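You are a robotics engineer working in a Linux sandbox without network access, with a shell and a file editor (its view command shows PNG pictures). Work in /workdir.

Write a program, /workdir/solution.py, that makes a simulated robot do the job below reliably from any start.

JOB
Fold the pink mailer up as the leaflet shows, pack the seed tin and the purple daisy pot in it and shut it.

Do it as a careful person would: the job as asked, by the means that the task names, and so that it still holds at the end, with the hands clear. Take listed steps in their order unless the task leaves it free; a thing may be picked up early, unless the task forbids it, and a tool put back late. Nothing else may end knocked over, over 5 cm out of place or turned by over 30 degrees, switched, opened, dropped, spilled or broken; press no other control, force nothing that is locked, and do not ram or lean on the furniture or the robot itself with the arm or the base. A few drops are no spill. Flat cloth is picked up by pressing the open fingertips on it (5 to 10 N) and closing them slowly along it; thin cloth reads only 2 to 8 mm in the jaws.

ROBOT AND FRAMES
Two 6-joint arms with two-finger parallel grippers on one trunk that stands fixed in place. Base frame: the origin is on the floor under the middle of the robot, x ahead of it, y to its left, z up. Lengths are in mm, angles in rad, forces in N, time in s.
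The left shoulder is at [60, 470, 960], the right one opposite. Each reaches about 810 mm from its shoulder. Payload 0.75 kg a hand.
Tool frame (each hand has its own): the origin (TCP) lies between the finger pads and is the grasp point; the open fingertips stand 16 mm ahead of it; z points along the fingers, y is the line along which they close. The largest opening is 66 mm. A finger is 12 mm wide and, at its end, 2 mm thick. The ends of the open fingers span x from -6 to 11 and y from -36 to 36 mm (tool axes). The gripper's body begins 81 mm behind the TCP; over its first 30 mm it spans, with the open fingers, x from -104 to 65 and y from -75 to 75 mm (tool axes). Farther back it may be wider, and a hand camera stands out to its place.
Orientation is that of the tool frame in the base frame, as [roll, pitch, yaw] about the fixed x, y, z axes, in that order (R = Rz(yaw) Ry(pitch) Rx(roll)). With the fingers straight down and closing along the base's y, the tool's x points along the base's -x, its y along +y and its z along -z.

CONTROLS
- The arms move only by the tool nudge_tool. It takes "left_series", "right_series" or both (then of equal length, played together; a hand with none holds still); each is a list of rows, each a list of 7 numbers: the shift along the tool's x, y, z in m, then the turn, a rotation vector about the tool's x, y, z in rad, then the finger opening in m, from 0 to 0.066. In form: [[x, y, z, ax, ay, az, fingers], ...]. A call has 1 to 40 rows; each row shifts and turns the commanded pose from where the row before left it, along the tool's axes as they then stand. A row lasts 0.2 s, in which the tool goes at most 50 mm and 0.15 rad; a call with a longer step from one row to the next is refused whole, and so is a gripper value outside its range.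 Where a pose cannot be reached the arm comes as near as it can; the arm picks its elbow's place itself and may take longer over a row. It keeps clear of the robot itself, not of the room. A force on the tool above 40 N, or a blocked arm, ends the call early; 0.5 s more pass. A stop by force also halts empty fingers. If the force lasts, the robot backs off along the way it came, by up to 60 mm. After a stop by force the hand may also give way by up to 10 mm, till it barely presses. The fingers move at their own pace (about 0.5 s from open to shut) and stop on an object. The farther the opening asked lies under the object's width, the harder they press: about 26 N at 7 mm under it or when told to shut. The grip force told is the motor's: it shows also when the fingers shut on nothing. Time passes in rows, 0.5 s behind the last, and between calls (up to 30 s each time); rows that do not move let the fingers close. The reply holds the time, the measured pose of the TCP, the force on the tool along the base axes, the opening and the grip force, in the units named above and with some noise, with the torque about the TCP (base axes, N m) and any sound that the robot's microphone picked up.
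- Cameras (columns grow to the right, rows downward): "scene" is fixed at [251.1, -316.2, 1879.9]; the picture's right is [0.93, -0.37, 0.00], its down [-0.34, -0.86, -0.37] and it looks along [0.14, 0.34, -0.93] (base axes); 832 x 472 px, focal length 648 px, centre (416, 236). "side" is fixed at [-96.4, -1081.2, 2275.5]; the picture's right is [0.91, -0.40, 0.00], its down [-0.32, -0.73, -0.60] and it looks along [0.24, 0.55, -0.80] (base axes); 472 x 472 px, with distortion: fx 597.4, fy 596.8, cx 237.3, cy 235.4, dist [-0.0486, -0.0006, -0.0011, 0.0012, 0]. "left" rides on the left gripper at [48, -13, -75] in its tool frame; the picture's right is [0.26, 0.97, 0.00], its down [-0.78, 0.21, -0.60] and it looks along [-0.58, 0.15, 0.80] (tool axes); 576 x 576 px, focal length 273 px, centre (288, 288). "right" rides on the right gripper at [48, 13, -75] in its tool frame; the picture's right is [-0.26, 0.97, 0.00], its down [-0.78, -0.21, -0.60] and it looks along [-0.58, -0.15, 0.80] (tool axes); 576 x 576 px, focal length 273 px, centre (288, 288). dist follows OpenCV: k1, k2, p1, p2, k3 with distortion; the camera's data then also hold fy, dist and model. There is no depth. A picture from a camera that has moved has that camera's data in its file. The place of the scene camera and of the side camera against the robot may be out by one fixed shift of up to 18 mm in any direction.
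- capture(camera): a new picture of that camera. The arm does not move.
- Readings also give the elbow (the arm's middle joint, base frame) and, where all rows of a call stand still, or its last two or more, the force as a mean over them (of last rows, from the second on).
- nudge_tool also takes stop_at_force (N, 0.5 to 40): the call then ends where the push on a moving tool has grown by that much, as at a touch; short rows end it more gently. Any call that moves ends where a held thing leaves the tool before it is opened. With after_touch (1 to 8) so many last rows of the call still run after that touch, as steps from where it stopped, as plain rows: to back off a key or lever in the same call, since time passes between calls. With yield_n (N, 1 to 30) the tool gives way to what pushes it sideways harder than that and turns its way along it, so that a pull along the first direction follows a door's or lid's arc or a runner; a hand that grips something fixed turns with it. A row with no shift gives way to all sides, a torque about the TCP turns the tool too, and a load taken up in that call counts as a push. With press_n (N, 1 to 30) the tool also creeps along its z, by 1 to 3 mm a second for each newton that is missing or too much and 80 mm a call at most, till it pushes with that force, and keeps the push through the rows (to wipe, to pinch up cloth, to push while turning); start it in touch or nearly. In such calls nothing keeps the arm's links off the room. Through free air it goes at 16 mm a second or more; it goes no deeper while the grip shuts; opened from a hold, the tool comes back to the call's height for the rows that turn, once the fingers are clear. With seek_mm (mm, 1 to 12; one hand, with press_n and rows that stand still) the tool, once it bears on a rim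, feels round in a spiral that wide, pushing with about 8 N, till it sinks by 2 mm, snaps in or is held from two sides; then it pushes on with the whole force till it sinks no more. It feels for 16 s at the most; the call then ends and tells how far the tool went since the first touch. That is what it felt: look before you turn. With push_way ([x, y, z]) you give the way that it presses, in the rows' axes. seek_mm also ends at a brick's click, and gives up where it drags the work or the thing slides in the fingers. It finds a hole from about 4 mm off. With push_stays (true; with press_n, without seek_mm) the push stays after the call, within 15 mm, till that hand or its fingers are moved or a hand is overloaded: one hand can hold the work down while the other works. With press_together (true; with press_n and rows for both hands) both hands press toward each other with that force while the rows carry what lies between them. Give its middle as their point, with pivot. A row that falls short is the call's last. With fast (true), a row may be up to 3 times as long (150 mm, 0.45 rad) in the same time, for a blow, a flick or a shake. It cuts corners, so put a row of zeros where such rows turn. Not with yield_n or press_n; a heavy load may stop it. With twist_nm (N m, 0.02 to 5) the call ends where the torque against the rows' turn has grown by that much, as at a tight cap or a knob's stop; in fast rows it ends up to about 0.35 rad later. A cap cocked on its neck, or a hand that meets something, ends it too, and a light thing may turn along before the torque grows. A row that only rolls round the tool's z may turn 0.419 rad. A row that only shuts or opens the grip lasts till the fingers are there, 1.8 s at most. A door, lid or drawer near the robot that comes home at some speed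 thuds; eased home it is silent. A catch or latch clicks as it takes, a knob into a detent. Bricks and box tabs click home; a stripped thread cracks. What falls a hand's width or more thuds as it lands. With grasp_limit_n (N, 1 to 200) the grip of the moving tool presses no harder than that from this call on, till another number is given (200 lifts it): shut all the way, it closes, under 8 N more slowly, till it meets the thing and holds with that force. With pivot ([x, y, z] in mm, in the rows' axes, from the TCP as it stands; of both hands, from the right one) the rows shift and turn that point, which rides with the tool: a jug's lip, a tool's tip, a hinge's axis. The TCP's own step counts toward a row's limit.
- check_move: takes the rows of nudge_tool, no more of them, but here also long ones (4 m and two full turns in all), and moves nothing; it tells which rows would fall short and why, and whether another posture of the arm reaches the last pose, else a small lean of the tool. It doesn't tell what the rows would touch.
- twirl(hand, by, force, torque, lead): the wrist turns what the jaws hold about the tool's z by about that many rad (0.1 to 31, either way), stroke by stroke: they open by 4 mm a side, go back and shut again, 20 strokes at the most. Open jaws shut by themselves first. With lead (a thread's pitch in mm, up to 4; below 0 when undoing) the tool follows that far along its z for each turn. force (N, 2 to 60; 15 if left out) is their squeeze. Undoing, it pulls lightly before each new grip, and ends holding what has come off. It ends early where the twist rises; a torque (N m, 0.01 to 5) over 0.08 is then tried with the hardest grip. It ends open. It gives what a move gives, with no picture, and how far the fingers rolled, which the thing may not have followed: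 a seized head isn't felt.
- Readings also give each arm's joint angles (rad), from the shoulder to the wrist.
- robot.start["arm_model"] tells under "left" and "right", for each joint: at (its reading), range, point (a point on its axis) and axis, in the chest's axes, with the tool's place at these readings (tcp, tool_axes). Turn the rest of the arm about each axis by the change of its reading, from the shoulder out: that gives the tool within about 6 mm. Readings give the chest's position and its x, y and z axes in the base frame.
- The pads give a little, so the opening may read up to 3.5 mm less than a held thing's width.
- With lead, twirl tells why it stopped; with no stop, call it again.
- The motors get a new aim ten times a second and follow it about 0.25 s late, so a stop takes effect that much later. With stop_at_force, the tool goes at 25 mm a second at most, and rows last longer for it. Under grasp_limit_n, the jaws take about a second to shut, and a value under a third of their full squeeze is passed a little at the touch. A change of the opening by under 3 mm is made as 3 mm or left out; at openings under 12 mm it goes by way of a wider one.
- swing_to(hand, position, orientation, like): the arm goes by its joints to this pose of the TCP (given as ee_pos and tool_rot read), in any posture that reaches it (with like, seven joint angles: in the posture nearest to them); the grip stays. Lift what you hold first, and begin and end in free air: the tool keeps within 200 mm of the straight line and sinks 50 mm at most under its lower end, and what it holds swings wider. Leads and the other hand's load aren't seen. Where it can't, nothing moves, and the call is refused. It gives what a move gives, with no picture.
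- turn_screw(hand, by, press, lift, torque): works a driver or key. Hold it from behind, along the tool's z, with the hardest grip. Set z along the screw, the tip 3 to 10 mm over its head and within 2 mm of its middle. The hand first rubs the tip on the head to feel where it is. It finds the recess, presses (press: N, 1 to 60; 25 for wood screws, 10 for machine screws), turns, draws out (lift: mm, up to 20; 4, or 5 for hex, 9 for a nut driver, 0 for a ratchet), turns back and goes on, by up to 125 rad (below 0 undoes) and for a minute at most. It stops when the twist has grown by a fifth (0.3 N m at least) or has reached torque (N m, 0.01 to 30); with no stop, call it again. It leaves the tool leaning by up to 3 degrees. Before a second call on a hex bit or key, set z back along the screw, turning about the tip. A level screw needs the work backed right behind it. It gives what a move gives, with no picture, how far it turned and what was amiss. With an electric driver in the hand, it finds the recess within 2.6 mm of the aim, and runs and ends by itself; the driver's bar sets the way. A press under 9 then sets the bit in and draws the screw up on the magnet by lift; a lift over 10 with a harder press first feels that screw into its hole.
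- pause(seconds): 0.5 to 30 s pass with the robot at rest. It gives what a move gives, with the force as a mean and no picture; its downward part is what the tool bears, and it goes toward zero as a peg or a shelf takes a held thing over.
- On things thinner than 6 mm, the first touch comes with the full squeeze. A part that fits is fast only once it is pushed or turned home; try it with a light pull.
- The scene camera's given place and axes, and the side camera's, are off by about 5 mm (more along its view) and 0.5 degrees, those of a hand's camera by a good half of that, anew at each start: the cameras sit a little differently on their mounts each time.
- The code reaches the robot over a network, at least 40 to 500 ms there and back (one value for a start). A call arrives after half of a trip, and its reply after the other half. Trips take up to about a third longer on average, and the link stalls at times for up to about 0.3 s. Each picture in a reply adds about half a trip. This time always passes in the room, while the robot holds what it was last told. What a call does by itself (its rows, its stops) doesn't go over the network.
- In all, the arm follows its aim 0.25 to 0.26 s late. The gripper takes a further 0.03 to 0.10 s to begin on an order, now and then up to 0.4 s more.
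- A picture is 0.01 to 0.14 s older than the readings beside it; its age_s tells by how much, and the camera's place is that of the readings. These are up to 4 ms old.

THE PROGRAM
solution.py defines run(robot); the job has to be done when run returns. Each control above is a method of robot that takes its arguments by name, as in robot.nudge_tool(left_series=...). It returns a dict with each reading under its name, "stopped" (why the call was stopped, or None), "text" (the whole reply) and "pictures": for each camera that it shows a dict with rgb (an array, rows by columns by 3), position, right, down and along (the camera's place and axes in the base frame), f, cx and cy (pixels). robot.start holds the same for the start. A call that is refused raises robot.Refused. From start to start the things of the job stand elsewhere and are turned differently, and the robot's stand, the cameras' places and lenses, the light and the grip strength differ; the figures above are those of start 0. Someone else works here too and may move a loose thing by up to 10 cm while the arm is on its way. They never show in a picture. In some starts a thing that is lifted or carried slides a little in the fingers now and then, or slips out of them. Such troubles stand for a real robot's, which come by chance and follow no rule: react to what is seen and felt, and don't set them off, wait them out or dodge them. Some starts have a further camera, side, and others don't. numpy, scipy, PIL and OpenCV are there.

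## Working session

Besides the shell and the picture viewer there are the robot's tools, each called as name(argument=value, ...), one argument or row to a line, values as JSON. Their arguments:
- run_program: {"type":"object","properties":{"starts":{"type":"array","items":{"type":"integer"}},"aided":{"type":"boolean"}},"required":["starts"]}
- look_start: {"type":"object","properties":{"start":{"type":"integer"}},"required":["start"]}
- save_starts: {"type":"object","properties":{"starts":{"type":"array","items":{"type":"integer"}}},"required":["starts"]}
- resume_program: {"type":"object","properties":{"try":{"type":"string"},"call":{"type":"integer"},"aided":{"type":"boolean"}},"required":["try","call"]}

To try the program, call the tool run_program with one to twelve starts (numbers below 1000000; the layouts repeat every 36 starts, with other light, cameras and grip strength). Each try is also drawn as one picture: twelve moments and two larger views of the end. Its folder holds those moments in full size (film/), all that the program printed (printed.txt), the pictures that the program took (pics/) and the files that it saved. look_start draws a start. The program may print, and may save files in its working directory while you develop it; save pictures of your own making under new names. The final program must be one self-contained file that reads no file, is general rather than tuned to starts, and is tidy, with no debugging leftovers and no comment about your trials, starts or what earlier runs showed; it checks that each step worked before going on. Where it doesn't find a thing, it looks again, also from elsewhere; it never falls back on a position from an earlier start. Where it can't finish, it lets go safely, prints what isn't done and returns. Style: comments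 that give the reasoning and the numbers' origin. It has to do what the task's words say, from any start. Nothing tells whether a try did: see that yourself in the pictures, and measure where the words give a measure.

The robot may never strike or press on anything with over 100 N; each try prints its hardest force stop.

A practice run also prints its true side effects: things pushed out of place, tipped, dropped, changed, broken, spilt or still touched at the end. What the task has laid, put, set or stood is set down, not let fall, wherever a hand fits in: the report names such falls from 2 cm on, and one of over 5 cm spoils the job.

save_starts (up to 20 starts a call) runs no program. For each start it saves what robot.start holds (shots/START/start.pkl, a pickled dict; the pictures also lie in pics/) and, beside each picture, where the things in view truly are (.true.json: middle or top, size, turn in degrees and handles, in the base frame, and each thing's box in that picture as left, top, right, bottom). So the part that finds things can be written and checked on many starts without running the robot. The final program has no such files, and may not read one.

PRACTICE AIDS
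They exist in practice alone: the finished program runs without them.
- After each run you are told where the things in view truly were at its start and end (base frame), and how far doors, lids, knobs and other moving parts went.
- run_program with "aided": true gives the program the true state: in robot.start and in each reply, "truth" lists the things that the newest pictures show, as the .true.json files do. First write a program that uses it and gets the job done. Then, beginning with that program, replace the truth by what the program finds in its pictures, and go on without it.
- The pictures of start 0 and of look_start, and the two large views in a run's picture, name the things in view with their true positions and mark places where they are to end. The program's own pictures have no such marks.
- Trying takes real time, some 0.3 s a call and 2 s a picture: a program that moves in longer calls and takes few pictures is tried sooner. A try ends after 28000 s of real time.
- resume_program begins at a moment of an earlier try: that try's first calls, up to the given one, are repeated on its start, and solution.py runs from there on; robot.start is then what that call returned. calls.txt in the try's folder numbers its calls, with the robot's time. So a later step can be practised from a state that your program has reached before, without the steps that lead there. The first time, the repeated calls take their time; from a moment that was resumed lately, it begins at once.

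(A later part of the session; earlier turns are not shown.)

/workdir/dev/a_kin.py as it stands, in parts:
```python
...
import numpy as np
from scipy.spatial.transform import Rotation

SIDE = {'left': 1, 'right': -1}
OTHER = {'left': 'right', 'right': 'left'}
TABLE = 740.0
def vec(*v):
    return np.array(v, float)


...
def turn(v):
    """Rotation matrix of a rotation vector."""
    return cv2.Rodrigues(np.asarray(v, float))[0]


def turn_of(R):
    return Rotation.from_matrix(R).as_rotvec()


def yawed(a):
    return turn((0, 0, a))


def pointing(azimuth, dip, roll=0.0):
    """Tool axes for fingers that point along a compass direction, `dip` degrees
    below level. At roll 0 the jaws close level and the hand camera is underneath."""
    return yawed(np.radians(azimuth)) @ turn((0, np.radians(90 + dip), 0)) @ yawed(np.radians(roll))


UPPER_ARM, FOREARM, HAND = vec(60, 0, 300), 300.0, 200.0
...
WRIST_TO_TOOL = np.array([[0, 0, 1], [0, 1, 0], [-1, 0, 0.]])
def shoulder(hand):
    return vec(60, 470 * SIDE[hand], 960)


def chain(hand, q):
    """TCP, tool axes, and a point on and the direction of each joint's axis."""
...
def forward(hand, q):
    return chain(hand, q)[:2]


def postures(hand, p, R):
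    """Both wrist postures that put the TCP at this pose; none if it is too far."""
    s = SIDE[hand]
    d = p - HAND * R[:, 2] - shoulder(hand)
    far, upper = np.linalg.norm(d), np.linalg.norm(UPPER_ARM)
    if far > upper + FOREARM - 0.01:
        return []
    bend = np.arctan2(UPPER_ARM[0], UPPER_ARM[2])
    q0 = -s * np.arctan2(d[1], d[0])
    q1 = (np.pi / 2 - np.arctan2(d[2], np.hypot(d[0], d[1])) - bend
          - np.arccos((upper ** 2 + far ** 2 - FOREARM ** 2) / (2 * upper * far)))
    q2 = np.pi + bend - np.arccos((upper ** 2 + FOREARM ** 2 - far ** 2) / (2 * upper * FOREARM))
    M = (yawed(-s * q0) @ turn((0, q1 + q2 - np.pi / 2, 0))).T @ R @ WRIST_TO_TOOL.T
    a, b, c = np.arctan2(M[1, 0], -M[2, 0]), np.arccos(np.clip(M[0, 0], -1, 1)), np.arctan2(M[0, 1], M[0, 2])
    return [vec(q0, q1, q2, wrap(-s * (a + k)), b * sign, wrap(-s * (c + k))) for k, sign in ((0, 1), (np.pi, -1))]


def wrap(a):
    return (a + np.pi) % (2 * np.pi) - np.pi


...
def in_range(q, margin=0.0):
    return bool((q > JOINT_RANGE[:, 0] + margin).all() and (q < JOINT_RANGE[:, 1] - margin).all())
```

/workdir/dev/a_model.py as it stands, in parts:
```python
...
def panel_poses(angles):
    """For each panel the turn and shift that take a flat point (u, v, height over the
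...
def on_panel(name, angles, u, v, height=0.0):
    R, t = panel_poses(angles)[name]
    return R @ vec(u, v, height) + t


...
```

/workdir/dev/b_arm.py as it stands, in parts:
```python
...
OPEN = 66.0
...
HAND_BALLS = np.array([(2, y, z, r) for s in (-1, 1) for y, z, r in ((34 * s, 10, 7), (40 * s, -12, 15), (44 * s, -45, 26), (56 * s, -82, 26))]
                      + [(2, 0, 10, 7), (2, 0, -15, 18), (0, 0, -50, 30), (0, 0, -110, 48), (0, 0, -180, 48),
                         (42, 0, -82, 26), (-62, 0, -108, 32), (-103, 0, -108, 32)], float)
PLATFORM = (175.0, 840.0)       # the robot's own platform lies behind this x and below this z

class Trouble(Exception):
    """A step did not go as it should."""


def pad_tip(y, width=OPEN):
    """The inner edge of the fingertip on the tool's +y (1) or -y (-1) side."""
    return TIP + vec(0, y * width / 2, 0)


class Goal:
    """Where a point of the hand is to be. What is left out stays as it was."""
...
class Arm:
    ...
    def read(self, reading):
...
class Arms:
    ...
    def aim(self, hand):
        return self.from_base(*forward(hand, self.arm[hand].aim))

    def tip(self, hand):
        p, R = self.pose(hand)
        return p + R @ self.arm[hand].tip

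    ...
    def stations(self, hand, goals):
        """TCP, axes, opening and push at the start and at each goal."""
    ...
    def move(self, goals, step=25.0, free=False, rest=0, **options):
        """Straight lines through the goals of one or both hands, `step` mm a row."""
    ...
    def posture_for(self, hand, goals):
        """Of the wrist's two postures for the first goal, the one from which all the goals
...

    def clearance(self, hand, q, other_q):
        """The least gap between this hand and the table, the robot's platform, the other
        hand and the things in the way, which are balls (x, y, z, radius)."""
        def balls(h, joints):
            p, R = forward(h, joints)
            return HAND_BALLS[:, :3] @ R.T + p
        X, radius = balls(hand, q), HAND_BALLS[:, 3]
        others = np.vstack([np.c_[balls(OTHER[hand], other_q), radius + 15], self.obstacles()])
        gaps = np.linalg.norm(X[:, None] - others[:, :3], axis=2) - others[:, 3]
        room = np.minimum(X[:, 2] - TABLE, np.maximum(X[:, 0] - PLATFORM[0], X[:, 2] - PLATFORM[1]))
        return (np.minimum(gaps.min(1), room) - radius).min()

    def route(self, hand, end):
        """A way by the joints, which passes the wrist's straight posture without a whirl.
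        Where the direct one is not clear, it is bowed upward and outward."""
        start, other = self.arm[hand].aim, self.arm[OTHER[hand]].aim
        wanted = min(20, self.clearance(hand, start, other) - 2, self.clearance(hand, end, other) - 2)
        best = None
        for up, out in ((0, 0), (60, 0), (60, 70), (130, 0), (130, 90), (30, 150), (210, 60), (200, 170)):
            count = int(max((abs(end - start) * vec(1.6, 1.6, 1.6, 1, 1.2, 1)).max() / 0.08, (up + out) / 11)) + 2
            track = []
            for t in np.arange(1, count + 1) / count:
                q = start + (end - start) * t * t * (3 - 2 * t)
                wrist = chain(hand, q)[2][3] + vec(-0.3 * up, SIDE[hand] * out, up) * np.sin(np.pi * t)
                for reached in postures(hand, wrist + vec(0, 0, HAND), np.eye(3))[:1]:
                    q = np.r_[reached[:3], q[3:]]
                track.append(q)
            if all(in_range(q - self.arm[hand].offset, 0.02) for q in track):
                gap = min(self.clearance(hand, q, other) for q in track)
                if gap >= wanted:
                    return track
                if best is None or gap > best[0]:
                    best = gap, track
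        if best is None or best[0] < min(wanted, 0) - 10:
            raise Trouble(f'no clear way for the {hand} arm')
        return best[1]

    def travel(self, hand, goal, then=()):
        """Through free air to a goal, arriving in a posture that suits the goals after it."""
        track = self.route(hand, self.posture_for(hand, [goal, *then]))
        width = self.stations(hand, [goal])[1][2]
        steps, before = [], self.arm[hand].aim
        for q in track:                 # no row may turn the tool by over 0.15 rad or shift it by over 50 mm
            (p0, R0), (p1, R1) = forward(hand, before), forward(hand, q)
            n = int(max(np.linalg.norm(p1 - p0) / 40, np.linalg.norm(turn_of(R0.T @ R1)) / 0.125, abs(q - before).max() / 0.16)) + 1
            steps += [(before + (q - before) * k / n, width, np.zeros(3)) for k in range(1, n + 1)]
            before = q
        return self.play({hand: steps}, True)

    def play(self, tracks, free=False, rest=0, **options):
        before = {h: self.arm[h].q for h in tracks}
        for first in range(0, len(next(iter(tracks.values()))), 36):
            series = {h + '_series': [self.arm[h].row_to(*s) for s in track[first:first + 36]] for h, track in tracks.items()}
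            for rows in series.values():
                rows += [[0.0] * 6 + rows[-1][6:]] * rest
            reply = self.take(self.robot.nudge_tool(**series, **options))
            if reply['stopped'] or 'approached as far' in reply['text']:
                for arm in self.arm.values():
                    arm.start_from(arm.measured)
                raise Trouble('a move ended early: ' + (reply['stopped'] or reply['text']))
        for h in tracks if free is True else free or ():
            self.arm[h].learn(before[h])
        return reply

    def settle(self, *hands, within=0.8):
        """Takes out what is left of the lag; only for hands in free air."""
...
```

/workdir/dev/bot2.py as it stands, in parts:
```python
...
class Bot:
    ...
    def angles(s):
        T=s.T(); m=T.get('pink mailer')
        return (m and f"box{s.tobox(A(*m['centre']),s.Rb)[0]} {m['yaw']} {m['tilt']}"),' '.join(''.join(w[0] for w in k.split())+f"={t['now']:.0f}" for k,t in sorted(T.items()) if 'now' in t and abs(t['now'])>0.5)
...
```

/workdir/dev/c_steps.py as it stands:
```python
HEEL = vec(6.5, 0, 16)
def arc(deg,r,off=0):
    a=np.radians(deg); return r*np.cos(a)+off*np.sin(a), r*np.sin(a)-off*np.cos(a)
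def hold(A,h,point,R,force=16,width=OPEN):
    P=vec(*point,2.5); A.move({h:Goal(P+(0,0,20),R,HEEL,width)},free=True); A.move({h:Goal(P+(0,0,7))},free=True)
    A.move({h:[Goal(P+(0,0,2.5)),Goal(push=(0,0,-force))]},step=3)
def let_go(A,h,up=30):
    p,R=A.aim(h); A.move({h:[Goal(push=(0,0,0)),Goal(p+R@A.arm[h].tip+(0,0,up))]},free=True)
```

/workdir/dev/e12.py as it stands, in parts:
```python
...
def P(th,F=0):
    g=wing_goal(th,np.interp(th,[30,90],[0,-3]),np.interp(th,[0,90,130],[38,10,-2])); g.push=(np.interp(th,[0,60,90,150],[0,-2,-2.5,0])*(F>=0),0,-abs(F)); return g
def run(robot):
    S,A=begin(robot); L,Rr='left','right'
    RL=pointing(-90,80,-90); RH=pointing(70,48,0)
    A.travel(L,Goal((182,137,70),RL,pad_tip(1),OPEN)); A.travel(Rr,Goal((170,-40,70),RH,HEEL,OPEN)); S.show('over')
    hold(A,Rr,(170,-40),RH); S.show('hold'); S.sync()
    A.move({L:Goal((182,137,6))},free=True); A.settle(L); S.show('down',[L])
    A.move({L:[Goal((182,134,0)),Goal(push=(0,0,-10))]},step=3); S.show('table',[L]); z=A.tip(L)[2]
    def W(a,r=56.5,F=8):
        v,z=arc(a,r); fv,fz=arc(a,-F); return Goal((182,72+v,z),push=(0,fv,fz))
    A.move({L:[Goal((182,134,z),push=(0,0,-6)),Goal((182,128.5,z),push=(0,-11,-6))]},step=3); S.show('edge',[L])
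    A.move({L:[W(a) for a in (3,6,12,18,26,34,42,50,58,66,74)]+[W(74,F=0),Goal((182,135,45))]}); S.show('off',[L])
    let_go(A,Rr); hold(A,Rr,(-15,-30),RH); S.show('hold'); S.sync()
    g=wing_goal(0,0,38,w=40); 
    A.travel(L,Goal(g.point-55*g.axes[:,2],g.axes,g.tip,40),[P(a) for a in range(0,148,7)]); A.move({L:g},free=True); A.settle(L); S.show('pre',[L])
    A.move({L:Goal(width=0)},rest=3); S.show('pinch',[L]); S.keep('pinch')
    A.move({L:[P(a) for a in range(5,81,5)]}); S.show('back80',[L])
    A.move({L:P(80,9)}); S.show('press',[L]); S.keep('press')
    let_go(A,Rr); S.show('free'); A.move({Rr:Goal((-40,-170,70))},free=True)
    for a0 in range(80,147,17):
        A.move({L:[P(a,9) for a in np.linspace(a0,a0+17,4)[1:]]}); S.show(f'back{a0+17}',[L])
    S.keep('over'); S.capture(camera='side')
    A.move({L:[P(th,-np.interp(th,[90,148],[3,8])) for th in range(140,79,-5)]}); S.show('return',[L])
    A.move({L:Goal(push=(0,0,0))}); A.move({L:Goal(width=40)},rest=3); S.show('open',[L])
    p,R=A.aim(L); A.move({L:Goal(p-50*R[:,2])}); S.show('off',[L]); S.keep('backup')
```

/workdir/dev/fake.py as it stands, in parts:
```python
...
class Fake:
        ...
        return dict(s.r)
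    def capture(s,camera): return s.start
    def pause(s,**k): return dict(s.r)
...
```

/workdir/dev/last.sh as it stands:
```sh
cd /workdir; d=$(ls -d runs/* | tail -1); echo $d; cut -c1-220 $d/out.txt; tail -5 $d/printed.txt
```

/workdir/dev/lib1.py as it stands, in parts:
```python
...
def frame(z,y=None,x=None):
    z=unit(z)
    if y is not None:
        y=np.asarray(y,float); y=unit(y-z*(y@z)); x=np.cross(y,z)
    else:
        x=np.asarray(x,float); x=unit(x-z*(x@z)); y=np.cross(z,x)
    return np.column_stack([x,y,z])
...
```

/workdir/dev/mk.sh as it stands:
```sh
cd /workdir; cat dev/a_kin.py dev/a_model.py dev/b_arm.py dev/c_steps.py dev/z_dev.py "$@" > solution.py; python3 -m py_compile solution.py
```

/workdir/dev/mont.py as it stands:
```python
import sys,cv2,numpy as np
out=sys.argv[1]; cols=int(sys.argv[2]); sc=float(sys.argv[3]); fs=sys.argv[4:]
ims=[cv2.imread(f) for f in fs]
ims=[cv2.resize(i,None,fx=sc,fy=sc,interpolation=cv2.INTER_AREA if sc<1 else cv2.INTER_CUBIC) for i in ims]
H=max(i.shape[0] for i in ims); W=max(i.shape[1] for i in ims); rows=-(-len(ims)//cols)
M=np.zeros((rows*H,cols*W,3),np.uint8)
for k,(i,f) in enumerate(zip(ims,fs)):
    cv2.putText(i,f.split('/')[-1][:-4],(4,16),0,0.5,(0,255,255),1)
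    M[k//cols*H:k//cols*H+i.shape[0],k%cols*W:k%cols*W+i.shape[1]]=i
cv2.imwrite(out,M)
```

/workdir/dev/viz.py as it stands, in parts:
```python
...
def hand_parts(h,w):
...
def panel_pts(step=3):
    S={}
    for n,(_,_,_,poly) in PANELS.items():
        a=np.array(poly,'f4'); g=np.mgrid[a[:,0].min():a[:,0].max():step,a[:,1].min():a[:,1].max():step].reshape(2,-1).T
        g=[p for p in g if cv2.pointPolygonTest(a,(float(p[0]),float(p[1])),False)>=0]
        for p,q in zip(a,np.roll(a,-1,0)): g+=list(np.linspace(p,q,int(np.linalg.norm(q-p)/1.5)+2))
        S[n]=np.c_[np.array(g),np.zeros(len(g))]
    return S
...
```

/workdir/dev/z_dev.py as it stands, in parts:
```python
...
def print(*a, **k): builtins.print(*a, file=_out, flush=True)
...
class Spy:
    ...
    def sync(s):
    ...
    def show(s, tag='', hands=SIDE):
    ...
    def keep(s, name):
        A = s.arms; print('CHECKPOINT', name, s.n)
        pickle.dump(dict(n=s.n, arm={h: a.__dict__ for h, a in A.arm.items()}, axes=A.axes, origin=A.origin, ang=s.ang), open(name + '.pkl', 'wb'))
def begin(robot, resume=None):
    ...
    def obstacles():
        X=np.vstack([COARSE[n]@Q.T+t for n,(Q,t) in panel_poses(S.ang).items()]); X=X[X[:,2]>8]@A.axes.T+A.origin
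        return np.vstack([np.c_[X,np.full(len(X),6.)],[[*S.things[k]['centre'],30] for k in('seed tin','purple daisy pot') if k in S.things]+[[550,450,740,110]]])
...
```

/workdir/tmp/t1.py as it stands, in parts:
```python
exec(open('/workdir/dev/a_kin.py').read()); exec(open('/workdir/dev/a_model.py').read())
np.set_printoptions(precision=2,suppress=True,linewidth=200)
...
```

```bash
cd /workdir; python3 - <<'E'
s=open('/workdir/dev/e12.py').read()
s=s[:s.index("def run(robot)")]
s=s.replace("g.push=(np.interp(th,[0,60,90,150],[0,-2,-2.5,0])*(F>=0),0,-abs(F))","g.push=(0,0,-F)")
open('/workdir/dev/e13.py','w').write(s+'''def run(robot):
    S,A=begin(robot,'023_start21/pinch'); L,Rr='left','right'
    A.move({L:[P(a) for a in list(range(5,71,5))+[60,50,40,34]]}); S.show('back34',[L])
    let_go(A,Rr); RS=pointing(90,38,0); A.travel(Rr,Goal((-10,-142,25),RS,HEEL)); hold(A,Rr,(-10,-142),RS,26); S.show('hold'); S.sync()
    for a0 in range(34,147,19):
        A.move({L:[P(a,np.interp(a,[34,70],[0,4])) for a in np.linspace(a0,a0+19,5)[1:]]}); S.show(f'back{a0+19}',[L])
    S.capture(camera='side')
    A.move({L:[P(th,np.interp(th,[80,148],[0,4])) for th in range(140,79,-5)]}); S.show('return',[L])
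    A.move({L:Goal(width=40)},rest=3); S.show('open',[L])
    p,R=A.aim(L); A.move({L:Goal(p-50*R[:,2])}); S.show('off',[L]); S.keep('backup')
    A.move({Rr:[Goal(push=(0,0,-14)),Goal((50,-162,5))]},step=10); S.capture(camera='scene'); S.show('drag'); S.sync(); S.show('sync')
    A.move({Rr:Goal(push=(0,0,-26))}); v=-50
    RL=pointing(0,80,-90); A.travel(L,Goal((-127,v,50),RL,pad_tip(1),OPEN)); A.move({L:Goal((-127,v,6))},free=True); A.settle(L); S.show('down',[L]); S.keep('frontpre')
    A.move({L:[Goal((-124,v,0)),Goal(push=(0,0,-10))]},step=3); S.show('table',[L]); z=A.tip(L)[2]
    def W(a,r=64.2,F=8,off=0,w=None):
        u,z=arc(a,r,off); fu,fz=arc(a,-F); return Goal((-54-u,v,z),push=(-fu,0,fz),width=w)
    A.move({L:[Goal((-124,v,z),push=(0,0,-6)),Goal((-118.2,v,z),push=(11,0,-6))]},step=3); S.show('edge',[L])
    A.move({L:[W(a) for a in (3,6,12,18,26,34,42,50,58)]}); S.show('58',[L])
    A.move({L:[W(66,60,4,2),W(74,55,0,2),W(82,50,0,2),W(90,48,0,2)]}); S.show('90',[L])
    for a0 in(90,120): A.move({L:[W(a,48,0,2,35) for a in range(a0+10,a0+31,10)]}); S.show(f'{a0+30}',[L])
    A.move({L:[W(a,48,0,2) for a in range(140,59,-10)]+[Goal((-95,v,90))]}); S.capture(camera='scene'); S.show('done'); S.keep('frontup')
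''')
s=open('/workdir/dev/fake.py').read()
s=s.replace("def capture(s,camera): return s.start","def capture(s,camera): return dict(s.r,pictures=s.start['pictures'])")
open('/workdir/dev/fake.py','w').write(s)
E
sh dev/mk.sh dev/e13.py; python3 dev/fake.py 21
```

```text
dry ok 27 60.9
```

resume_program(
  try="023_start21",
  call=25,
  aided=true,
)

```text
start 21: the program crashed; ended at 104 s after 21 calls; force stops 0; side effects: gift box lid is still touched; gift box flap is still touched; gift box right side is still touched; gift box right roll is still touched; gift tin is still touched; picture: runs/024_start21/film.png
truly, at the start (base frame, mm): pink mailer middle [344.0, 71.0, 741.0], turned -89.0 degrees; seed tin middle [460.0, -129.0, 749.0], turned 55.0 degrees; pink mailer inside top [348.0, 71.0, 743.0], turned -89.0 degrees; purple daisy pot middle [611.0, -109.0, 758.0], turned -142.0 degrees; pink mailer left back ear middle [427.0, 176.0, 741.0], turned to 0.0 degrees (shut 90.0, open 0.0); pink mailer left outer wall middle [342.0, 187.0, 741.0], turned to -0.0 degrees (shut 90.0, open 0.0); pink mailer left wall top middle [341.0, 223.0, 741.0], turned to 0.0 degrees (shut 90.0, open 0.0); pink mailer back wall middle [430.0, 73.0, 741.0], turned to -0.0 degrees (shut 90.0, open 0.0); pink mailer left inner wall middle [341.0, 258.0, 741.0], turned to 0.0 degrees (shut 90.0, open 0.0); pink mailer left front ear middle [257.0, 174.0, 741.0], turned to -0.0 degrees (shut 90.0, open 0.0); pink mailer left lid wing middle [514.0, 170.0, 741.0], turned to 0.0 degrees (shut 90.0, open 0.0); pink mailer front wall middle [258.0, 70.0, 741.0], turned to -0.0 degrees (shut 90.0, open 0.0); pink mailer lid middle [515.0, 74.0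, 741.0], turned to -0.0 degrees (shut 90.0, open 0.0); pink mailer right back ear middle [430.0, -31.0, 741.0], turned to 0.0 degrees (shut 90.0, open 0.0); pink mailer right outer wall middle [345.0, -45.0, 741.0], turned to -0.0 degrees (shut 90.0, open 0.0); pink mailer right lid wing middle [517.0, -22.0, 741.0], turned to 0.0 degrees (shut 90.0, open 0.0)
truly, at the end (base frame, mm): pink mailer middle [341.0, 63.0, 745.0], turned -87.0 degrees; seed tin middle [460.0, -129.0, 749.0], turned 55.0 degrees; pink mailer inside top [345.0, 63.0, 746.0], turned -87.0 degrees; purple daisy pot middle [611.0, -109.0, 758.0], turned -142.0 degrees; pink mailer right wall top middle [349.0, -89.0, 742.0], turned to 0.1 degrees (shut 90.0, open 0.0); pink mailer right back ear middle [380.0, -40.0, 765.0], turned to -2.7 degrees (shut 90.0, open 0.0); pink mailer right inner wall middle [351.0, -124.0, 742.0], turned to 0.0 degrees (shut 90.0, open 0.0); pink mailer tuck flap middle [446.0, 63.0, 887.0], turned to -2.0 degrees (shut 90.0, open 0.0); pink mailer right outer wall middle [347.0, -53.0, 741.0], turned to 2.1 degrees (shut 90.0, open 0.0); pink mailer right lid wing middle [393.0, -34.0, 827.0], turned to 0.1 degrees (shut 90.0, open 0.0); pink mailer left lid wing middle [380.0, 157.0, 837.0], turned to 12.0 degrees (shut 90.0, open 0.0); pink mailer lid middle [388.0, 62.0, 830.0], turned to -86.8 degrees (shut 90.0, open 0.0); pink mailer right front ear middle [261.0, -46.0, 742.0], turned to 1.9 degrees (shut 90.0, open 0.0); pink mailer left back ear middle [369.0, 167.0, 772.0], turned to -1.0 degrees (shut 90.0, open 0.0); pink mailer back wall middle [373.0, 63.0, 769.0], turned to 132.1 degrees (shut 90.0, open 0.0); pink mailer left outer wall middle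 [335.0, 178.0, 748.0], turned to -2.0 degrees (shut 90.0, open 0.0)
truly, parts that move: pink mailer left back ear turns from 90 (shut) to 0 (open) degrees: 0 at the start, -4.6 to 0 on the way, -1 at the end; pink mailer left outer wall turns from 90 (shut) to 0 (open) degrees: -0 at the start, -2 to 0.5 on the way, -2 at the end; pink mailer left wall top turns from 90 (shut) to 0 (open) degrees: 0 at the start, 0 to 0 on the way, -0 at the end; pink mailer back wall turns from 90 (shut) to 0 (open) degrees: -0 at the start, -0 to 133.2 on the way, 132.1 at the end; pink mailer left inner wall turns from 90 (shut) to 0 (open) degrees: 0 at the start, 0 to 0 on the way, -0 at the end; pink mailer left front ear turns from 90 (shut) to 0 (open) degrees: -0 at the start, -0 to 0.4 on the way, 0.4 at the end; pink mailer left lid wing turns from 90 (shut) to 0 (open) degrees: 0 at the start, -2.6 to 37.9 on the way, 12 at the end; pink mailer front wall turns from 90 (shut) to 0 (open) degrees: -0 at the start, -0 to 0.1 on the way, 0.1 at the end
Traceback (most recent call last):
  File "solution.py", line 541, in run
    RL=pointing(0,80,-90); A.travel(L,Goal((-127,v,50),RL,pad_tip(1),OPEN)); A.move({L:Goal((-127,v,6))},free=True); A.settle(L); S.show('down',[L]); S.keep('frontpre')
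                           ~~~~~~~~^^^^^^^^^^^^^^^^^^^^^^^^^^^^^^^^^^^^^^^^
  File "solution.py", line 418, in travel
    return self.play({hand: steps}, True)
           ~~~~~~~~~^^^^^^^^^^^^^^^^^^^^^
  File "solution.py", line 430, in play
    raise Trouble('a move ended early: ' + (reply['stopped'] or reply['text']))
<run_path>.Trouble: a move ended early: stopped in row 11 (left hand): the arm was blocked (hand on something outside); the commanded pose is now the measured one
```

```bash
cd /workdir; sh dev/last.sh
```

```text
runs/024_start21
26 back34 |l [147.8 107.6  83.5] e[ 0.6  1.9 -1.6] F[-5  1  3] w1.8 box[0 1 1] 0 0 back=33 lid=1 LW=27
31 hold |l [148.4 107.6  82.8] e[ 1.2  1.8 -2.3] F[-2  1  1] w1.8 |r [  -8.3 -143.3    2.5] e[ 1.7 -1.3 -2.5] F[ 0  0 28] box[0 1 2] 0 0 RT=1
32 back53 |l [121.5 108.2 105.2] e[ 2.9  0.8 -3.1] F[ 7 -2 -5] w1.8 box[-1  0  2] -0 0 back=50 lid=2 LW=21
33 back72 |l [ 88.9 110.8 119.1] e[ 4.1  2.2 -3.1] F[ 8 -2 -5] w1.8 box[-3  1  2] 1 0 back=66 lid=4 LW=15
34 back91 |l [ 51.3 113.  123.5] e[ 2.8  3.5 -2.1] F[ 6 -2 -6] w1.8 box[-5  1  2] 2 0 back=84 LW=9
35 back110 |l [ 16.8 112.7 118.9] e[4.8 2.8 0.7] F[2 0 7] w1.8 box[-5  1  2] 2 0 lid=8 LW=3 RO=-1
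36 back129 |l [-21.2 110.4 100. ] e[-0.5  0.4 -0.4] F[-2  8 11] w2.0 box[-4  1  2] 2 0 lid=2 LW=-3 RO=0
37 back148 |l [-47.2 110.   73.9] e[ 1.5 -0.   3.1] F[-2  6 11] w2.0 box[-4  1  1] 1 0 lid=9 LBE=-3 LW=-1 RBE=-4
39 return |l [ 69.7 111.6 123.4] e[ 0.1  2.6 -1.5] F[-3  1  3] w1.8 box[-4  1  2] 1 0 back=77 lid=0 LBE=-1 LW=12 RBE=-1
40 open |l [ 69.4 112.  121.2] e[-0.2  3.  -3.7] F[-3  1  2] w39.8 box[-4  1  2] 1 0 back=70
41 off |l [ 63.6 155.1 140.9] e[ 1.2 -0.3 -1.3] F[ 5 -1 -6] w39.8 box[-4  1  2] 1 0
CHECKPOINT backup 41
43 drag |l [ 62.9 155.7 141.3] e[ 0.5  0.3 -0.9] F[ 3 -1 -5] w39.8 |r [  40.1 -154.4    1.2] e[-9.9  7.6 -3.8] F[-4  4 15] box[-4 -9  2] 2 0 back=68 RT=0
43 sync |l [ 71.7 162.  141.3] e[ 0.5  0.2 -0.9] F[ 3 -1 -5] w39.8 |r [  39.6 -147.3    1.2] e[-9.7  7.9 -3.8] F[-3  4 15] box[0 0 2] 0 0
    return self.play({hand: steps}, True)
           ~~~~~~~~~^^^^^^^^^^^^^^^^^^^^^
  File "solution.py", line 430, in play
    raise Trouble('a move ended early: ' + (reply['stopped'] or reply['text']))
<run_path>.Trouble: a move ended early: stopped in row 11 (left hand): the arm was blocked (hand on something outside); the commanded pose is now the measured one
```

```bash
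cd /workdir; ls runs/024_start21/film runs/024_start21/pics; tail -3 runs/024_start21/calls.txt | cut -c1-200; python3 dev/mont.py tmp/a.png 2 0.8 $(ls runs/024_start21/film/* | tail -3) $(ls runs/024_start21/pics/*side.png | tail -1)
```

```text
runs/024_start21/film:
00_0s.png
01_15s.png
02_21s.png
03_33s.png
04_39s.png
05_52s.png
06_60s.png
07_72s.png
08_77s.png
09_91s.png
10_91s.png
11_104s.png

runs/024_start21/pics:
051_side.json
051_side.png
058_scene.json
058_scene.png
44 93.2 s nudge_tool
45 101.3 s nudge_tool
46 104.2 s nudge_tool
```

View /workdir/tmp/a.png

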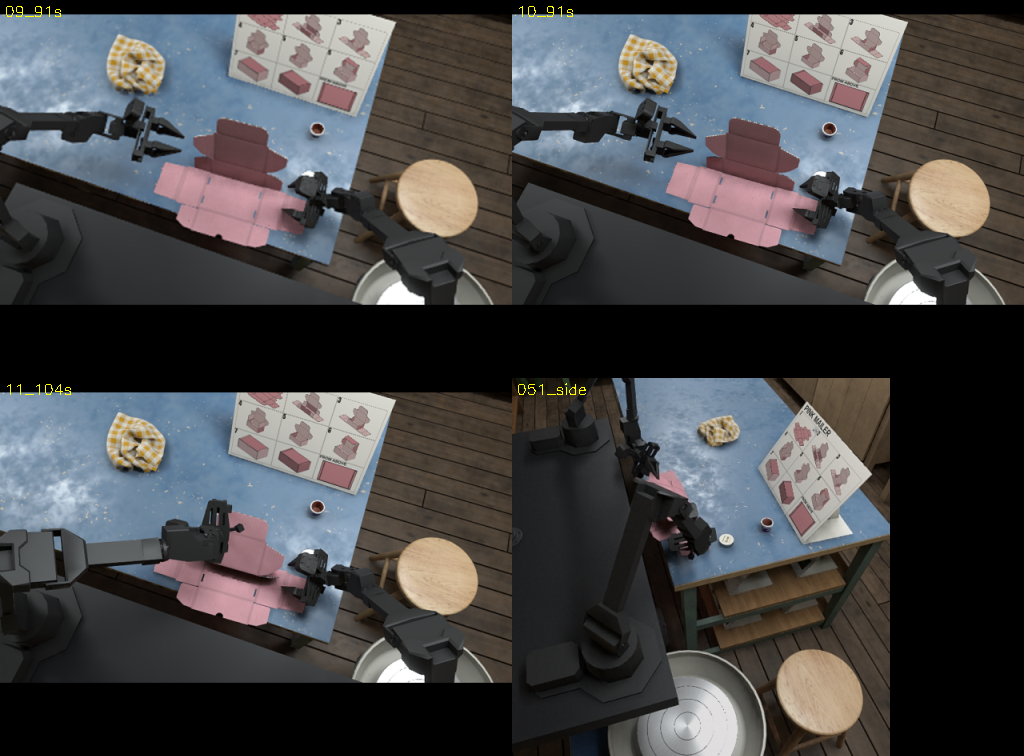

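```bash
cd /workdir; python3 - <<'E'
s=open('/workdir/dev/a_kin.py').read()
a=s.index("def postures"); b=s.index("def wrap")
s=s[:a]+'''def reach_to(hand, wrist):
    """The first three joints for this place of the wrist; None if it is too far."""
    d = wrist - shoulder(hand)
    far, upper = np.linalg.norm(d), np.linalg.norm(UPPER_ARM)
    if far > upper + FOREARM - 0.01:
        return None
    bend = np.arctan2(UPPER_ARM[0], UPPER_ARM[2])
    return vec(-SIDE[hand] * np.arctan2(d[1], d[0]),
               np.pi / 2 - np.arctan2(d[2], np.hypot(d[0], d[1])) - bend
               - np.arccos((upper ** 2 + far ** 2 - FOREARM ** 2) / (2 * upper * far)),
               np.pi + bend - np.arccos((upper ** 2 + FOREARM ** 2 - far ** 2) / (2 * upper * FOREARM)))


def postures(hand, p, R):
    """Both wrist postures that put the TCP at this pose; none if it is too far."""
    s, q = SIDE[hand], reach_to(hand, p - HAND * R[:, 2])
    if q is None:
        return []
    M = (yawed(-s * q[0]) @ turn((0, q[1] + q[2] - np.pi / 2, 0))).T @ R @ WRIST_TO_TOOL.T
    a, b, c = np.arctan2(M[1, 0], -M[2, 0]), np.arccos(np.clip(M[0, 0], -1, 1)), np.arctan2(M[0, 1], M[0, 2])
    return [vec(*q, wrap(-s * (a + k)), b * sign, wrap(-s * (c + k))) for k, sign in ((0, 1), (np.pi, -1))]


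'''+s[b:]
open('/workdir/dev/a_kin.py','w').write(s)
s=open('/workdir/dev/b_arm.py').read()
a=s.index("    def clearance"); b=s.index("    def play")
s=s[:a]+'''    def route(self, hand, end):
        """A clear way to these joint angles. The wrist goes in straight lines while its own
        joints turn evenly, which passes their straight posture without a whirl. Where the
        direct way is blocked, the wrist first draws back and comes in from a like place."""
        arm, s = self.arm[hand], SIDE[hand]
        other, things = arm_balls(OTHER[hand], self.arm[OTHER[hand]].aim), self.obstacles()

        def gaps(q):
            balls = arm_balls(hand, q)
            X, radius = balls[:, :3], balls[:, 3]
            return vec((X[:, 2] - TABLE - radius).min(),
                       (np.maximum(X[:, 0] - PLATFORM[0], X[:, 2] - PLATFORM[1]) - radius).min(),
                       *[(cdist(X, o[:, :3]) - o[:, 3] - radius[:, None]).min() for o in (other, things)])

        wanted = np.minimum(vec(20, 10, 25, 20), np.minimum(gaps(arm.aim), gaps(end)) - 2)

        def leg(a, b):
            count = int(max(np.linalg.norm(b[:3] - a[:3]) / 25, abs(b[3:] - a[3:]).max() / 0.13)) + 1
            track = []
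            for k in range(1, count + 1):
                at = a + (b - a) * k / count
                q = reach_to(hand, at[:3])
                if q is None or not in_range(np.r_[q, at[3:]] - arm.offset, 0.02) or (gaps(np.r_[q, at[3:]]) < wanted).any():
                    return None
                track.append(np.r_[q, at[3:]])
            return track

        first, last = (np.r_[chain(hand, q)[2][3], q[3:]] for q in (arm.aim, end))
        detours = [vec(x, s * y, z, 0, 0, 0) for x, y, z in (
            (0, 0, 0), (0, 0, 60), (0, 70, 30), (-60, 0, 60), (0, 0, 130), (-40, 90, 100), (-110, 30, 120),
            (0, 170, 60), (-40, 30, 220), (-90, 200, 180))]
        outs = [(first + d, leg(first, first + d)) for d in detours]
        ins = [(last + d, leg(last + d, last)) for d in detours]
        pairs = [(a, b) for a in outs for b in ins if a[1] and b[1]]
        for (a, out), (b, back) in sorted(pairs, key=lambda p: len(p[0][1]) + len(p[1][1]) + np.linalg.norm((p[0][0] - p[1][0])[:3]) / 25):
            across = leg(a, b)
            if across:
                return out + across + back
        raise Trouble(f'no clear way for the {hand} arm')

    def travel(self, hand, goal, then=()):
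        """Through free air to a goal, arriving in a posture that suits the goals after it."""
        track = self.route(hand, self.posture_for(hand, [goal, *then]))
        width = self.stations(hand, [goal])[1][2]
        steps, before = [], self.arm[hand].aim
        for q in track:                 # no row may turn the tool by over 0.15 rad or shift it by over 50 mm
            (p0, R0), (p1, R1) = forward(hand, before), forward(hand, q)
            n = int(max(np.linalg.norm(p1 - p0) / 42, np.linalg.norm(turn_of(R0.T @ R1)) / 0.132)) + 1
            steps += [(before + (q - before) * k / n, width, np.zeros(3)) for k in range(1, n + 1)]
            before = q
        return self.play({hand: steps}, True)

'''+s[b:]
s=s.replace('''

class Trouble''','''

def arm_balls(hand, q):
    """Hand and forearm as balls in the base frame."""
    p, R, points, _ = chain(hand, q)
    return np.vstack([np.c_[HAND_BALLS[:, :3] @ R.T + p, HAND_BALLS[:, 3]],
                      np.c_[np.linspace(points[3], points[2], 6), np.full(6, 45)]])


class Trouble''',1)
open('/workdir/dev/b_arm.py','w').write(s)
E
sed -i 's/^from scipy.spatial.transform/from scipy.spatial.distance import cdist\nfrom scipy.spatial.transform/' dev/a_kin.py
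cat > dev/e13.py <<'E'
def wing_goal(th,la,om,beta=15,w=None,at=(178,110),push=None):
    ang={'back':th,'lid':la,'left wing':om}; Q,t=panel_poses(ang)['left wing']
    return Goal(Q@vec(*at,0)+t,Q@pointing(-90-beta,0,-90),vec(2.5,0,0),w,push)
def P(th): return wing_goal(th,np.interp(th,[30,90],[0,-3]),np.interp(th,[0,90,130],[38,10,-2]))
def P2(th,F=0,w=None): return wing_goal(th,np.interp(th,[34,90,160],[0,-7,-10]),np.interp(th,[34,90,130],[28,10,-3]),40,w,(185,110),(0,0,-F))
def run(robot):
    S,A=begin(robot,'023_start21/pinch'); L,Rr='left','right'
    A.move({L:[P(a) for a in list(range(5,71,5))+[60,50,40,34]]}); S.show('back34',[L])
    let_go(A,Rr); RS=pointing(90,38,0); A.travel(Rr,Goal((-10,-142,25),RS,HEEL)); hold(A,Rr,(-10,-142),RS,26); S.show('hold'); S.sync()
    A.move({L:Goal(width=30)}); A.move({L:P2(34)},free=True); A.move({L:Goal(width=0)},rest=3); S.show('regrip',[L]); S.keep('regrip')
    for a0 in range(34,160,22):
        A.move({L:[P2(a,np.interp(a,[34,70],[0,4])) for a in np.linspace(a0,a0+22,5)[1:]]}); S.show(f'back{a0+22}',[L])
    S.capture(camera='scene'); S.show('over',[L])
    A.move({L:[P2(th,np.interp(th,[80,148],[0,4])) for th in range(160,89,-5)]+[wing_goal(86,0,10,40,None,(185,110),(0,0,0))]}); S.show('return',[L])
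    let_go(A,Rr,40); S.show('free'); p,R=A.aim(L); A.move({L:Goal(p+R@A.arm[L].tip+(60,-15,1))},step=8); S.show('carried',[L])
    A.move({L:Goal(width=40)},rest=3); S.show('open',[L])
    p,R=A.aim(L); A.move({L:Goal(p-50*R[:,2])}); S.capture(camera='scene'); S.show('off',[L]); S.sync(); S.keep('backup')
    A.move({Rr:Goal((-20,-142,45))}); hold(A,Rr,(-20,-142),RS,26); S.sync(); v=-50
    RL=pointing(0,80,-90); A.travel(L,Goal((-127,v,50),RL,pad_tip(1),OPEN)); A.move({L:Goal((-127,v,6))},free=True); A.settle(L); S.show('down',[L]); S.keep('frontpre')
    A.move({L:[Goal((-124,v,0)),Goal(push=(0,0,-10))]},step=3); S.show('table',[L]); z=A.tip(L)[2]
    def W(a,r=64.2,F=8,off=0,w=None):
        u,z=arc(a,r,off); fu,fz=arc(a,-F); return Goal((-54-u,v,z),push=(-fu,0,fz),width=w)
    A.move({L:[Goal((-124,v,z),push=(0,0,-6)),Goal((-118.2,v,z),push=(11,0,-6))]},step=3); S.show('edge',[L])
    A.move({L:[W(a) for a in (3,6,12,18,26,34,42,50,58)]}); S.show('58',[L])
    A.move({L:[W(66,60,4,2),W(74,55,0,2),W(82,50,0,2),W(90,48,0,2)]}); S.show('90',[L])
    for a0 in(90,114,138): A.move({L:[W(a,48,0,2,35) for a in range(a0+8,a0+25,8)]}); S.show(f'{a0+24}',[L])
    A.move({L:[W(a,48,0,2) for a in range(150,69,-10)]+[Goal((-85,v,90))]}); S.capture(camera='scene'); S.show('done'); S.keep('frontup')
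E
sh dev/mk.sh dev/e13.py; time python3 dev/fake.py 21
```

```text
dry ok 35 69.1
real	0m0.695s
user	0m0.709s
sys	0m0.078s
```

resume_program(
  try="023_start21",
  call=25,
  aided=true,
)

```text
start 21: the program crashed; ended at 85 s after 15 calls; force stops 0; side effects: gift box left dust is still touched; gift box right side is still touched; gift box right roll is still touched; picture: runs/025_start21/film.png
truly, at the start (base frame, mm): pink mailer middle [344.0, 71.0, 741.0], turned -89.0 degrees; seed tin middle [460.0, -129.0, 749.0], turned 55.0 degrees; pink mailer inside top [348.0, 71.0, 743.0], turned -89.0 degrees; purple daisy pot middle [611.0, -109.0, 758.0], turned -142.0 degrees; pink mailer left back ear middle [427.0, 176.0, 741.0], turned to 0.0 degrees (shut 90.0, open 0.0); pink mailer left outer wall middle [342.0, 187.0, 741.0], turned to -0.0 degrees (shut 90.0, open 0.0); pink mailer left wall top middle [341.0, 223.0, 741.0], turned to 0.0 degrees (shut 90.0, open 0.0); pink mailer back wall middle [430.0, 73.0, 741.0], turned to -0.0 degrees (shut 90.0, open 0.0); pink mailer left inner wall middle [341.0, 258.0, 741.0], turned to 0.0 degrees (shut 90.0, open 0.0); pink mailer left front ear middle [257.0, 174.0, 741.0], turned to -0.0 degrees (shut 90.0, open 0.0); pink mailer left lid wing middle [514.0, 170.0, 741.0], turned to 0.0 degrees (shut 90.0, open 0.0); pink mailer front wall middle [258.0, 70.0, 741.0], turned to -0.0 degrees (shut 90.0, open 0.0); pink mailer lid middle [515.0, 74.0, 741.0], turned to -0.0 degrees (shut 90.0, open 0.0); pink mailer right back ear middle [430.0, -31.0, 741.0], turned to 0.0 degrees (shut 90.0, open 0.0); pink mailer right outer wall middle [345.0, -45.0, 741.0], turned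 to -0.0 degrees (shut 90.0, open 0.0); pink mailer right lid wing middle [517.0, -22.0, 741.0], turned to 0.0 degrees (shut 90.0, open 0.0)
truly, at the end (base frame, mm): pink mailer middle [345.0, 74.0, 742.0], turned -89.0 degrees; seed tin middle [460.0, -129.0, 749.0], turned 55.0 degrees; pink mailer inside top [349.0, 74.0, 743.0], turned -89.0 degrees; purple daisy pot middle [611.0, -109.0, 758.0], turned -142.0 degrees; pink mailer right wall top middle [348.0, -78.0, 741.0], turned to 0.4 degrees (shut 90.0, open 0.0); pink mailer left lid wing middle [306.0, 169.0, 815.0], turned to 0.7 degrees (shut 90.0, open 0.0); pink mailer right inner wall middle [349.0, -114.0, 742.0], turned to 0.0 degrees (shut 90.0, open 0.0); pink mailer right outer wall middle [348.0, -42.0, 741.0], turned to -0.0 degrees (shut 90.0, open 0.0); pink mailer right back ear middle [379.0, -29.0, 764.0], turned to -5.6 degrees (shut 90.0, open 0.0); pink mailer right lid wing middle [310.0, -23.0, 815.0], turned to 0.1 degrees (shut 90.0, open 0.0); pink mailer left front ear middle [258.0, 175.0, 742.0], turned to 0.0 degrees (shut 90.0, open 0.0); pink mailer right front ear middle [262.0, -32.0, 742.0], turned to 1.4 degrees (shut 90.0, open 0.0); pink mailer left outer wall middle [343.0, 190.0, 742.0], turned to 0.0 degrees (shut 90.0, open 0.0); pink mailer left back ear middle [375.0, 178.0, 763.0], turned to -5.2 degrees (shut 90.0, open 0.0); pink mailer left wall top middle [342.0, 225.0, 742.0], turned to -0.0 degrees (shut 90.0, open 0.0); pink mailer lid middle [308.0, 73.0, 815.0], turned to 4.1 degrees (shut 90.0, open 0.0)
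truly, parts that move: pink mailer left back ear turns from 90 (shut) to 0 (open) degrees: 0 at the start, -5.2 to 0 on the way, -5.2 at the end; pink mailer left outer wall turns from 90 (shut) to 0 (open) degrees: -0 at the start, -0 to -0 on the way, 0 at the end; pink mailer left wall top turns from 90 (shut) to 0 (open) degrees: 0 at the start, 0 to 0 on the way, -0 at the end; pink mailer back wall turns from 90 (shut) to 0 (open) degrees: -0 at the start, -0 to 69.5 on the way, 69.5 at the end; pink mailer left inner wall turns from 90 (shut) to 0 (open) degrees: 0 at the start, 0 to 0 on the way, 0 at the end; pink mailer left front ear turns from 90 (shut) to 0 (open) degrees: -0 at the start, -0 to -0 on the way, 0 at the end; pink mailer left lid wing turns from 90 (shut) to 0 (open) degrees: 0 at the start, -1.1 to 37.9 on the way, 0.7 at the end; pink mailer front wall turns from 90 (shut) to 0 (open) degrees: -0 at the start, -0 to 0.1 on the way, 0 at the end
Traceback (most recent call last):
  File "solution.py", line 552, in run
    A.move({L:[P2(a,np.interp(a,[34,70],[0,4])) for a in np.linspace(a0,a0+22,5)[1:]]}); S.show(f'back{a0+22}',[L])
    ~~~~~~^^^^^^^^^^^^^^^^^^^^^^^^^^^^^^^^^^^^^^^^^^^^^^^^^^^^^^^^^^^^^^^^^^^^^^^^^^^^^
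  File "solution.py", line 363, in move
    return self.play(tracks, free, rest, **options)
           ~~~~~~~~~^^^^^^^^^^^^^^^^^^^^^^^^^^^^^^^
  File "solution.py", line 447, in play
    raise Trouble('a move ended early: ' + (reply['stopped'] or reply['text']))
<run_path>.Trouble: a move ended early: time: 85.2
left_ee_pos: [293.8, 184.4, 820.7]
left_tool_rot: [2.108, 0.548, 0.869]
left_contact_force: [-0.4, 8.9, 10.3]
left_torque: [-0.22, -0.24, -0.01]
left_width: 2.2
left_gripper_force: 32.8
left_joint angles: [0.775, 0.431, 0.0, 2.669, -0.232, -1.077, -0.942]
left_elbow: [187.8, 344.9, 1208.1]
left hand out of reach, approached as far as the arm can: row 2 (row 2: the arm would meet the robot's body; short by 12.0 mm and 0.087 rad)
right_ee_pos: [348.9, -87.0, 761.1]
right_tool_rot: [3.129, 0.889, -1.637]
right_contact_force: [-1.3, -0.2, 28.4]
right_torque: [0.24, 0.49, 0.18]
right_width: 66.1
right_gripper_force: 0.0
right_joint angles: [0.682, 0.67, 0.0, 2.026, 1.899, 0.654, -2.58]
right_elbow: [240.9, -322.9, 1157.9]
left joints allow a turn about the tool's z of: [0.524, 0.0]
chest position: [-0.6, 0.2, 960.1]
chest axes: [[1.0, 0.0, 0.0005], [0.0, 1.0, -0.0002], [-0.0005, 0.0002, 1.0]]
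```

```bash
cd /workdir; sh dev/last.sh
```

```text
runs/025_start21
26 back34 |l [148.2 107.6  83. ] e[ 1.   1.8 -2.1] F[-5  1  2] w1.8 box[0 1 1] 0 0 back=33 lid=1 LW=28
31 hold |l [148.8 107.7  82.6] e[ 1.6  1.9 -2.5] F[-2  0  2] w1.8 |r [ -10.3 -143.5    2.2] e[-0.3 -1.5 -2.8] F[-2 -2 29] box[0 1 2] 0 0 LW=27 RT=1
34 regrip |l [154.6 108.6  88.1] e[ 2.   3.1 -1.3] F[-5  2  1] w1.8 box[0 0 5] 0 2 back=28 lid=4 LW=26 RO=2 RFE=2
CHECKPOINT regrip 34
35 back56 |l [123.3 110.  114.7] e[ 4.4  2.5 -1.6] F[10 -3 -4] w1.8 box[0 0 5] 0 2 back=49 lid=3 LW=20
36 back78 |l [ 84.5 113.7 127. ] e[ 5.8  4.8 -3.7] F[ 9 -3 -2] w1.8 box[-1  1  3] 0 1 back=70 LW=15 RO=1 RFE=1
37 back100 |l [ 41.  114.7 129.5] e[ 5.7  5.  -1.6] F[ 9 -3 -4] w2.0 box[-1  1  3] 0 1 lid=0 LW=8
38 back122 |l [ -0.2 115.7 116.7] e[ 6.5  5.7 -0.4] F[ 6 -1 -3] w2.0 box[-1  1  2] 0 1 lid=-1 LW=1 RO=0
39 back144 |l [-36.6 116.8  87.7] e[ 7.   6.9 -0.2] F[0 6 8] w2.0 box[-1  1  2] 0 0 lid=0 LBE=-1 LW=-1 RT=0 RBE=-2
   >> 40 left hand out of reach, approached as far as the arm can: row 2 (row 2: the arm would meet the robot's body; short by 12.0 mm and 0.087 rad)
right_joint angles: [0.682, 0.67, 0.0, 2.026, 1.899, 0.654, -2.58]
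right_elbow: [240.9, -322.9, 1157.9]
left joints allow a turn about the tool's z of: [0.524, 0.0]
chest position: [-0.6, 0.2, 960.1]
chest axes: [[1.0, 0.0, 0.0005], [0.0, 1.0, -0.0002], [-0.0005, 0.0002, 1.0]]
```

```bash
cd /workdir; cat > dev/srch.py <<'E'
"""offline search of hand orientations"""
import sys
sys.argv=sys.argv[:1]; __name__='x'; exec(open('/workdir/dev/viz.py').read())
np.set_printoptions(precision=1,suppress=True,linewidth=200)
PP=panel_pts(6)
def hulls(h,w): return {k:(p,ConvexHull(p).equations) for k,p in hand_parts(h,w).items()}
def world(ang,extra=None,skip=()):
    P=panel_poses(ang); X=[PP[n]@Q.T+t for n,(Q,t) in P.items() if n not in skip]; names=sum([[n]*len(PP[n]) for n in P if n not in skip],[])
    X=np.vstack(X); k=X[:,2]>4; X=X[k]; names=list(np.array(names)[k])
    if extra is not None: X=np.vstack([X,extra]); names+=['other']*len(extra)
    return X,np.array(names)
def hand_cloud(h,p,R,w):
    out=[]
    for k,pts in hand_parts(h,w).items():
        out+=[a+(b-a)*t for i,a in enumerate(pts) for b in pts[:i] for t in(0,.25,.5,.75,1)]
    return np.unique(np.round(np.array(out)/5)*5,axis=0)@R.T+p
def clear(H,h,p,R,W,touch,origin):
    X,names=W; Y=(X-p)@R; k=(np.abs(Y[:,1])<115)&(Y[:,2]<50)&(Y[:,0]<95); Y=Y[k]; nm=names[k]; best=(30,'')
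    for part,(pts,eq) in H.items():
        B=pts@R.T+p
        if not part.startswith('tip'): best=min(best,(B[:,2].min()-2.8+(6 if part.startswith('fing') else 0),part+'-table'))
        best=min(best,(np.maximum(B[:,0]+origin[0]-185,B[:,2]+origin[2]-850).min(),part+'-platform'))
        if len(Y):
            d=(Y@eq[:,:3].T+eq[:,3]).max(1)-1.4
            for t,bonus in touch.items():
                if part.startswith(t[0]): d=d+bonus*(nm==t[1])
            i=d.argmin(); best=min(best,(d[i],part+'-'+nm[i]))
    return best
def search(h,frames,tip,touch,origin=(400,45,740),azs=range(-180,180,15),dips=range(30,91,10),rolls=range(-180,180,30),extra=None,top=6,show=True):
    """frames: (angles, point, width)"""
    origin=vec(*origin); G=[(a,d,r) for a in azs for d in dips for r in rolls if d<90 or a==azs[0]]; Rs=[pointing(*g) for g in G]; C=np.full((len(frames),len(G)),-99.); why={}
    for i,(ang,pt,w) in enumerate(frames):
        H=hulls(h,w); W=world(ang,extra); tp=tip(w) if callable(tip) else tip
        for j,R in enumerate(Rs):
            p=vec(*pt)-R@tp
            if any(in_range(q,.12) and q[2]>.6 for q in postures(h,p+origin,R)): C[i,j],why[i,j]=clear(H,h,p,R,W,touch,origin)
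    if show:
        for j in np.argsort(-C.min(0))[:top]: i=C[:,j].argmin(); print('const',G[j],C[:,j].round().astype(int),why.get((i,j)))
        Q=Rotation.from_matrix(np.array(Rs)).as_quat(); D=np.degrees(2*np.arccos(np.clip(abs(Q@Q.T),0,1))); cost=np.maximum(14-C,0)**2; acc=cost[0]; back=[]
        for i in range(1,len(frames)):
            T=acc[:,None]+(D/10)**2*2; back.append(T.argmin(0)); acc=T.min(0)+cost[i]
        j=acc.argmin(); path=[j]
        for b in back[::-1]: j=b[j]; path.insert(0,j)
        print('path',[(G[j],round(C[i,j]),why.get((i,j))) for i,j in enumerate(path)])
    return G,C
E
cat > tmp/s1.py <<'E'
exec(open('/workdir/dev/srch.py').read())
base={'back':82,'front':85,'left wing':12}
for nm,su,other in(('left front ear',-1,{}),('left back ear',1,{'left front ear':85}),('left back ear',1,{})):
    fr=[]
    for a in (0,40,80,120,160):
        ang={**base,**other,nm:a}; fr.append((ang,on_panel(nm,ang,su*(54+20),80+38,-5.5),0))
    print(nm,other); search('left',fr,vec(2.5,0,15),{('tip',nm):30,('fing',nm):8})
E
time python3 tmp/s1.py
```

```text
left front ear {}
const (-105, 40, -30) [2 6 7 4 3] fing-1-left front ear
const (-105, 40, 90) [ 1  6 12  6  3] fing+1-left front ear
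const (-105, 40, 60) [ 1  7 11  9  2] fing+1-left front ear
const (-105, 40, -120) [1 7 7 5 3] fing-1-left front ear
const (-105, 50, 60) [ 0  5 13 11  0] fing+1-left front ear
const (-105, 50, -30) [ 1  4 11  0  0] rail-left wing
path [((-30, 40, 60), 13, 'fing+1-left front ear'), ((-45, 40, 60), 14, 'fing+1-left front ear'), ((-75, 40, 60), 14, 'fing+1-left front ear'), ((-90, 40, 60), 13, 'fing+1-left front ear'), ((-120, 60, 60), 7, 'fing-1-front')]
left back ear {'left front ear': 85}
const (-75, 30, 0) [ 6  7 14  3  3] fing+1-left wing
const (-75, 40, 90) [ 1  5 12  2  5] fing+1-left back ear
const (-45, 60, 150) [ 1  1  4 -3  0] fing-1-left front ear
const (-60, 60, 150) [ 3 -1  0 -3 -4] cam-left wing
const (-75, 40, 120) [ 1  7 13 -3 -4] cam-left wing
const (0, 60, 150) [-5  2 -4  0  5] fing+1-left wing
path [((-135, 40, 120), 10, 'fing+1-left back ear'), ((-105, 40, 120), 12, 'fing+1-left back ear'), ((-90, 40, 120), 14, 'fing+1-left back ear'), ((-90, 50, 90), 6, 'body-left wing'), ((-15, 60, 150), 8, 'fing-1-left front ear')]
left back ear {}
const (-60, 40, 90) [ 2  3 10  7  5] fing+1-left back ear
const (-60, 40, -90) [ 2  3 10 11  4] fing-1-left back ear
const (-75, 40, 90) [ 1  5 12 16  5] fing+1-left back ear
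const (-30, 50, 150) [5 3 6 8 1] d405-left front ear
const (-45, 50, 120) [4 1 8 9 5] fing+1-left back ear
const (-45, 50, 150) [ 2  1  8 11  0] d405-left front ear
path [((-135, 40, 120), 10, 'fing+1-left back ear'), ((-105, 40, 120), 12, 'fing+1-left back ear'), ((-90, 40, 120), 14, 'fing+1-left back ear'), ((-60, 40, 120), 14, 'cam-left wing'), ((-15, 60, 150), 11, 'tip+1-back')]
real	0m26.269s
user	0m25.958s
sys	0m0.481s
```

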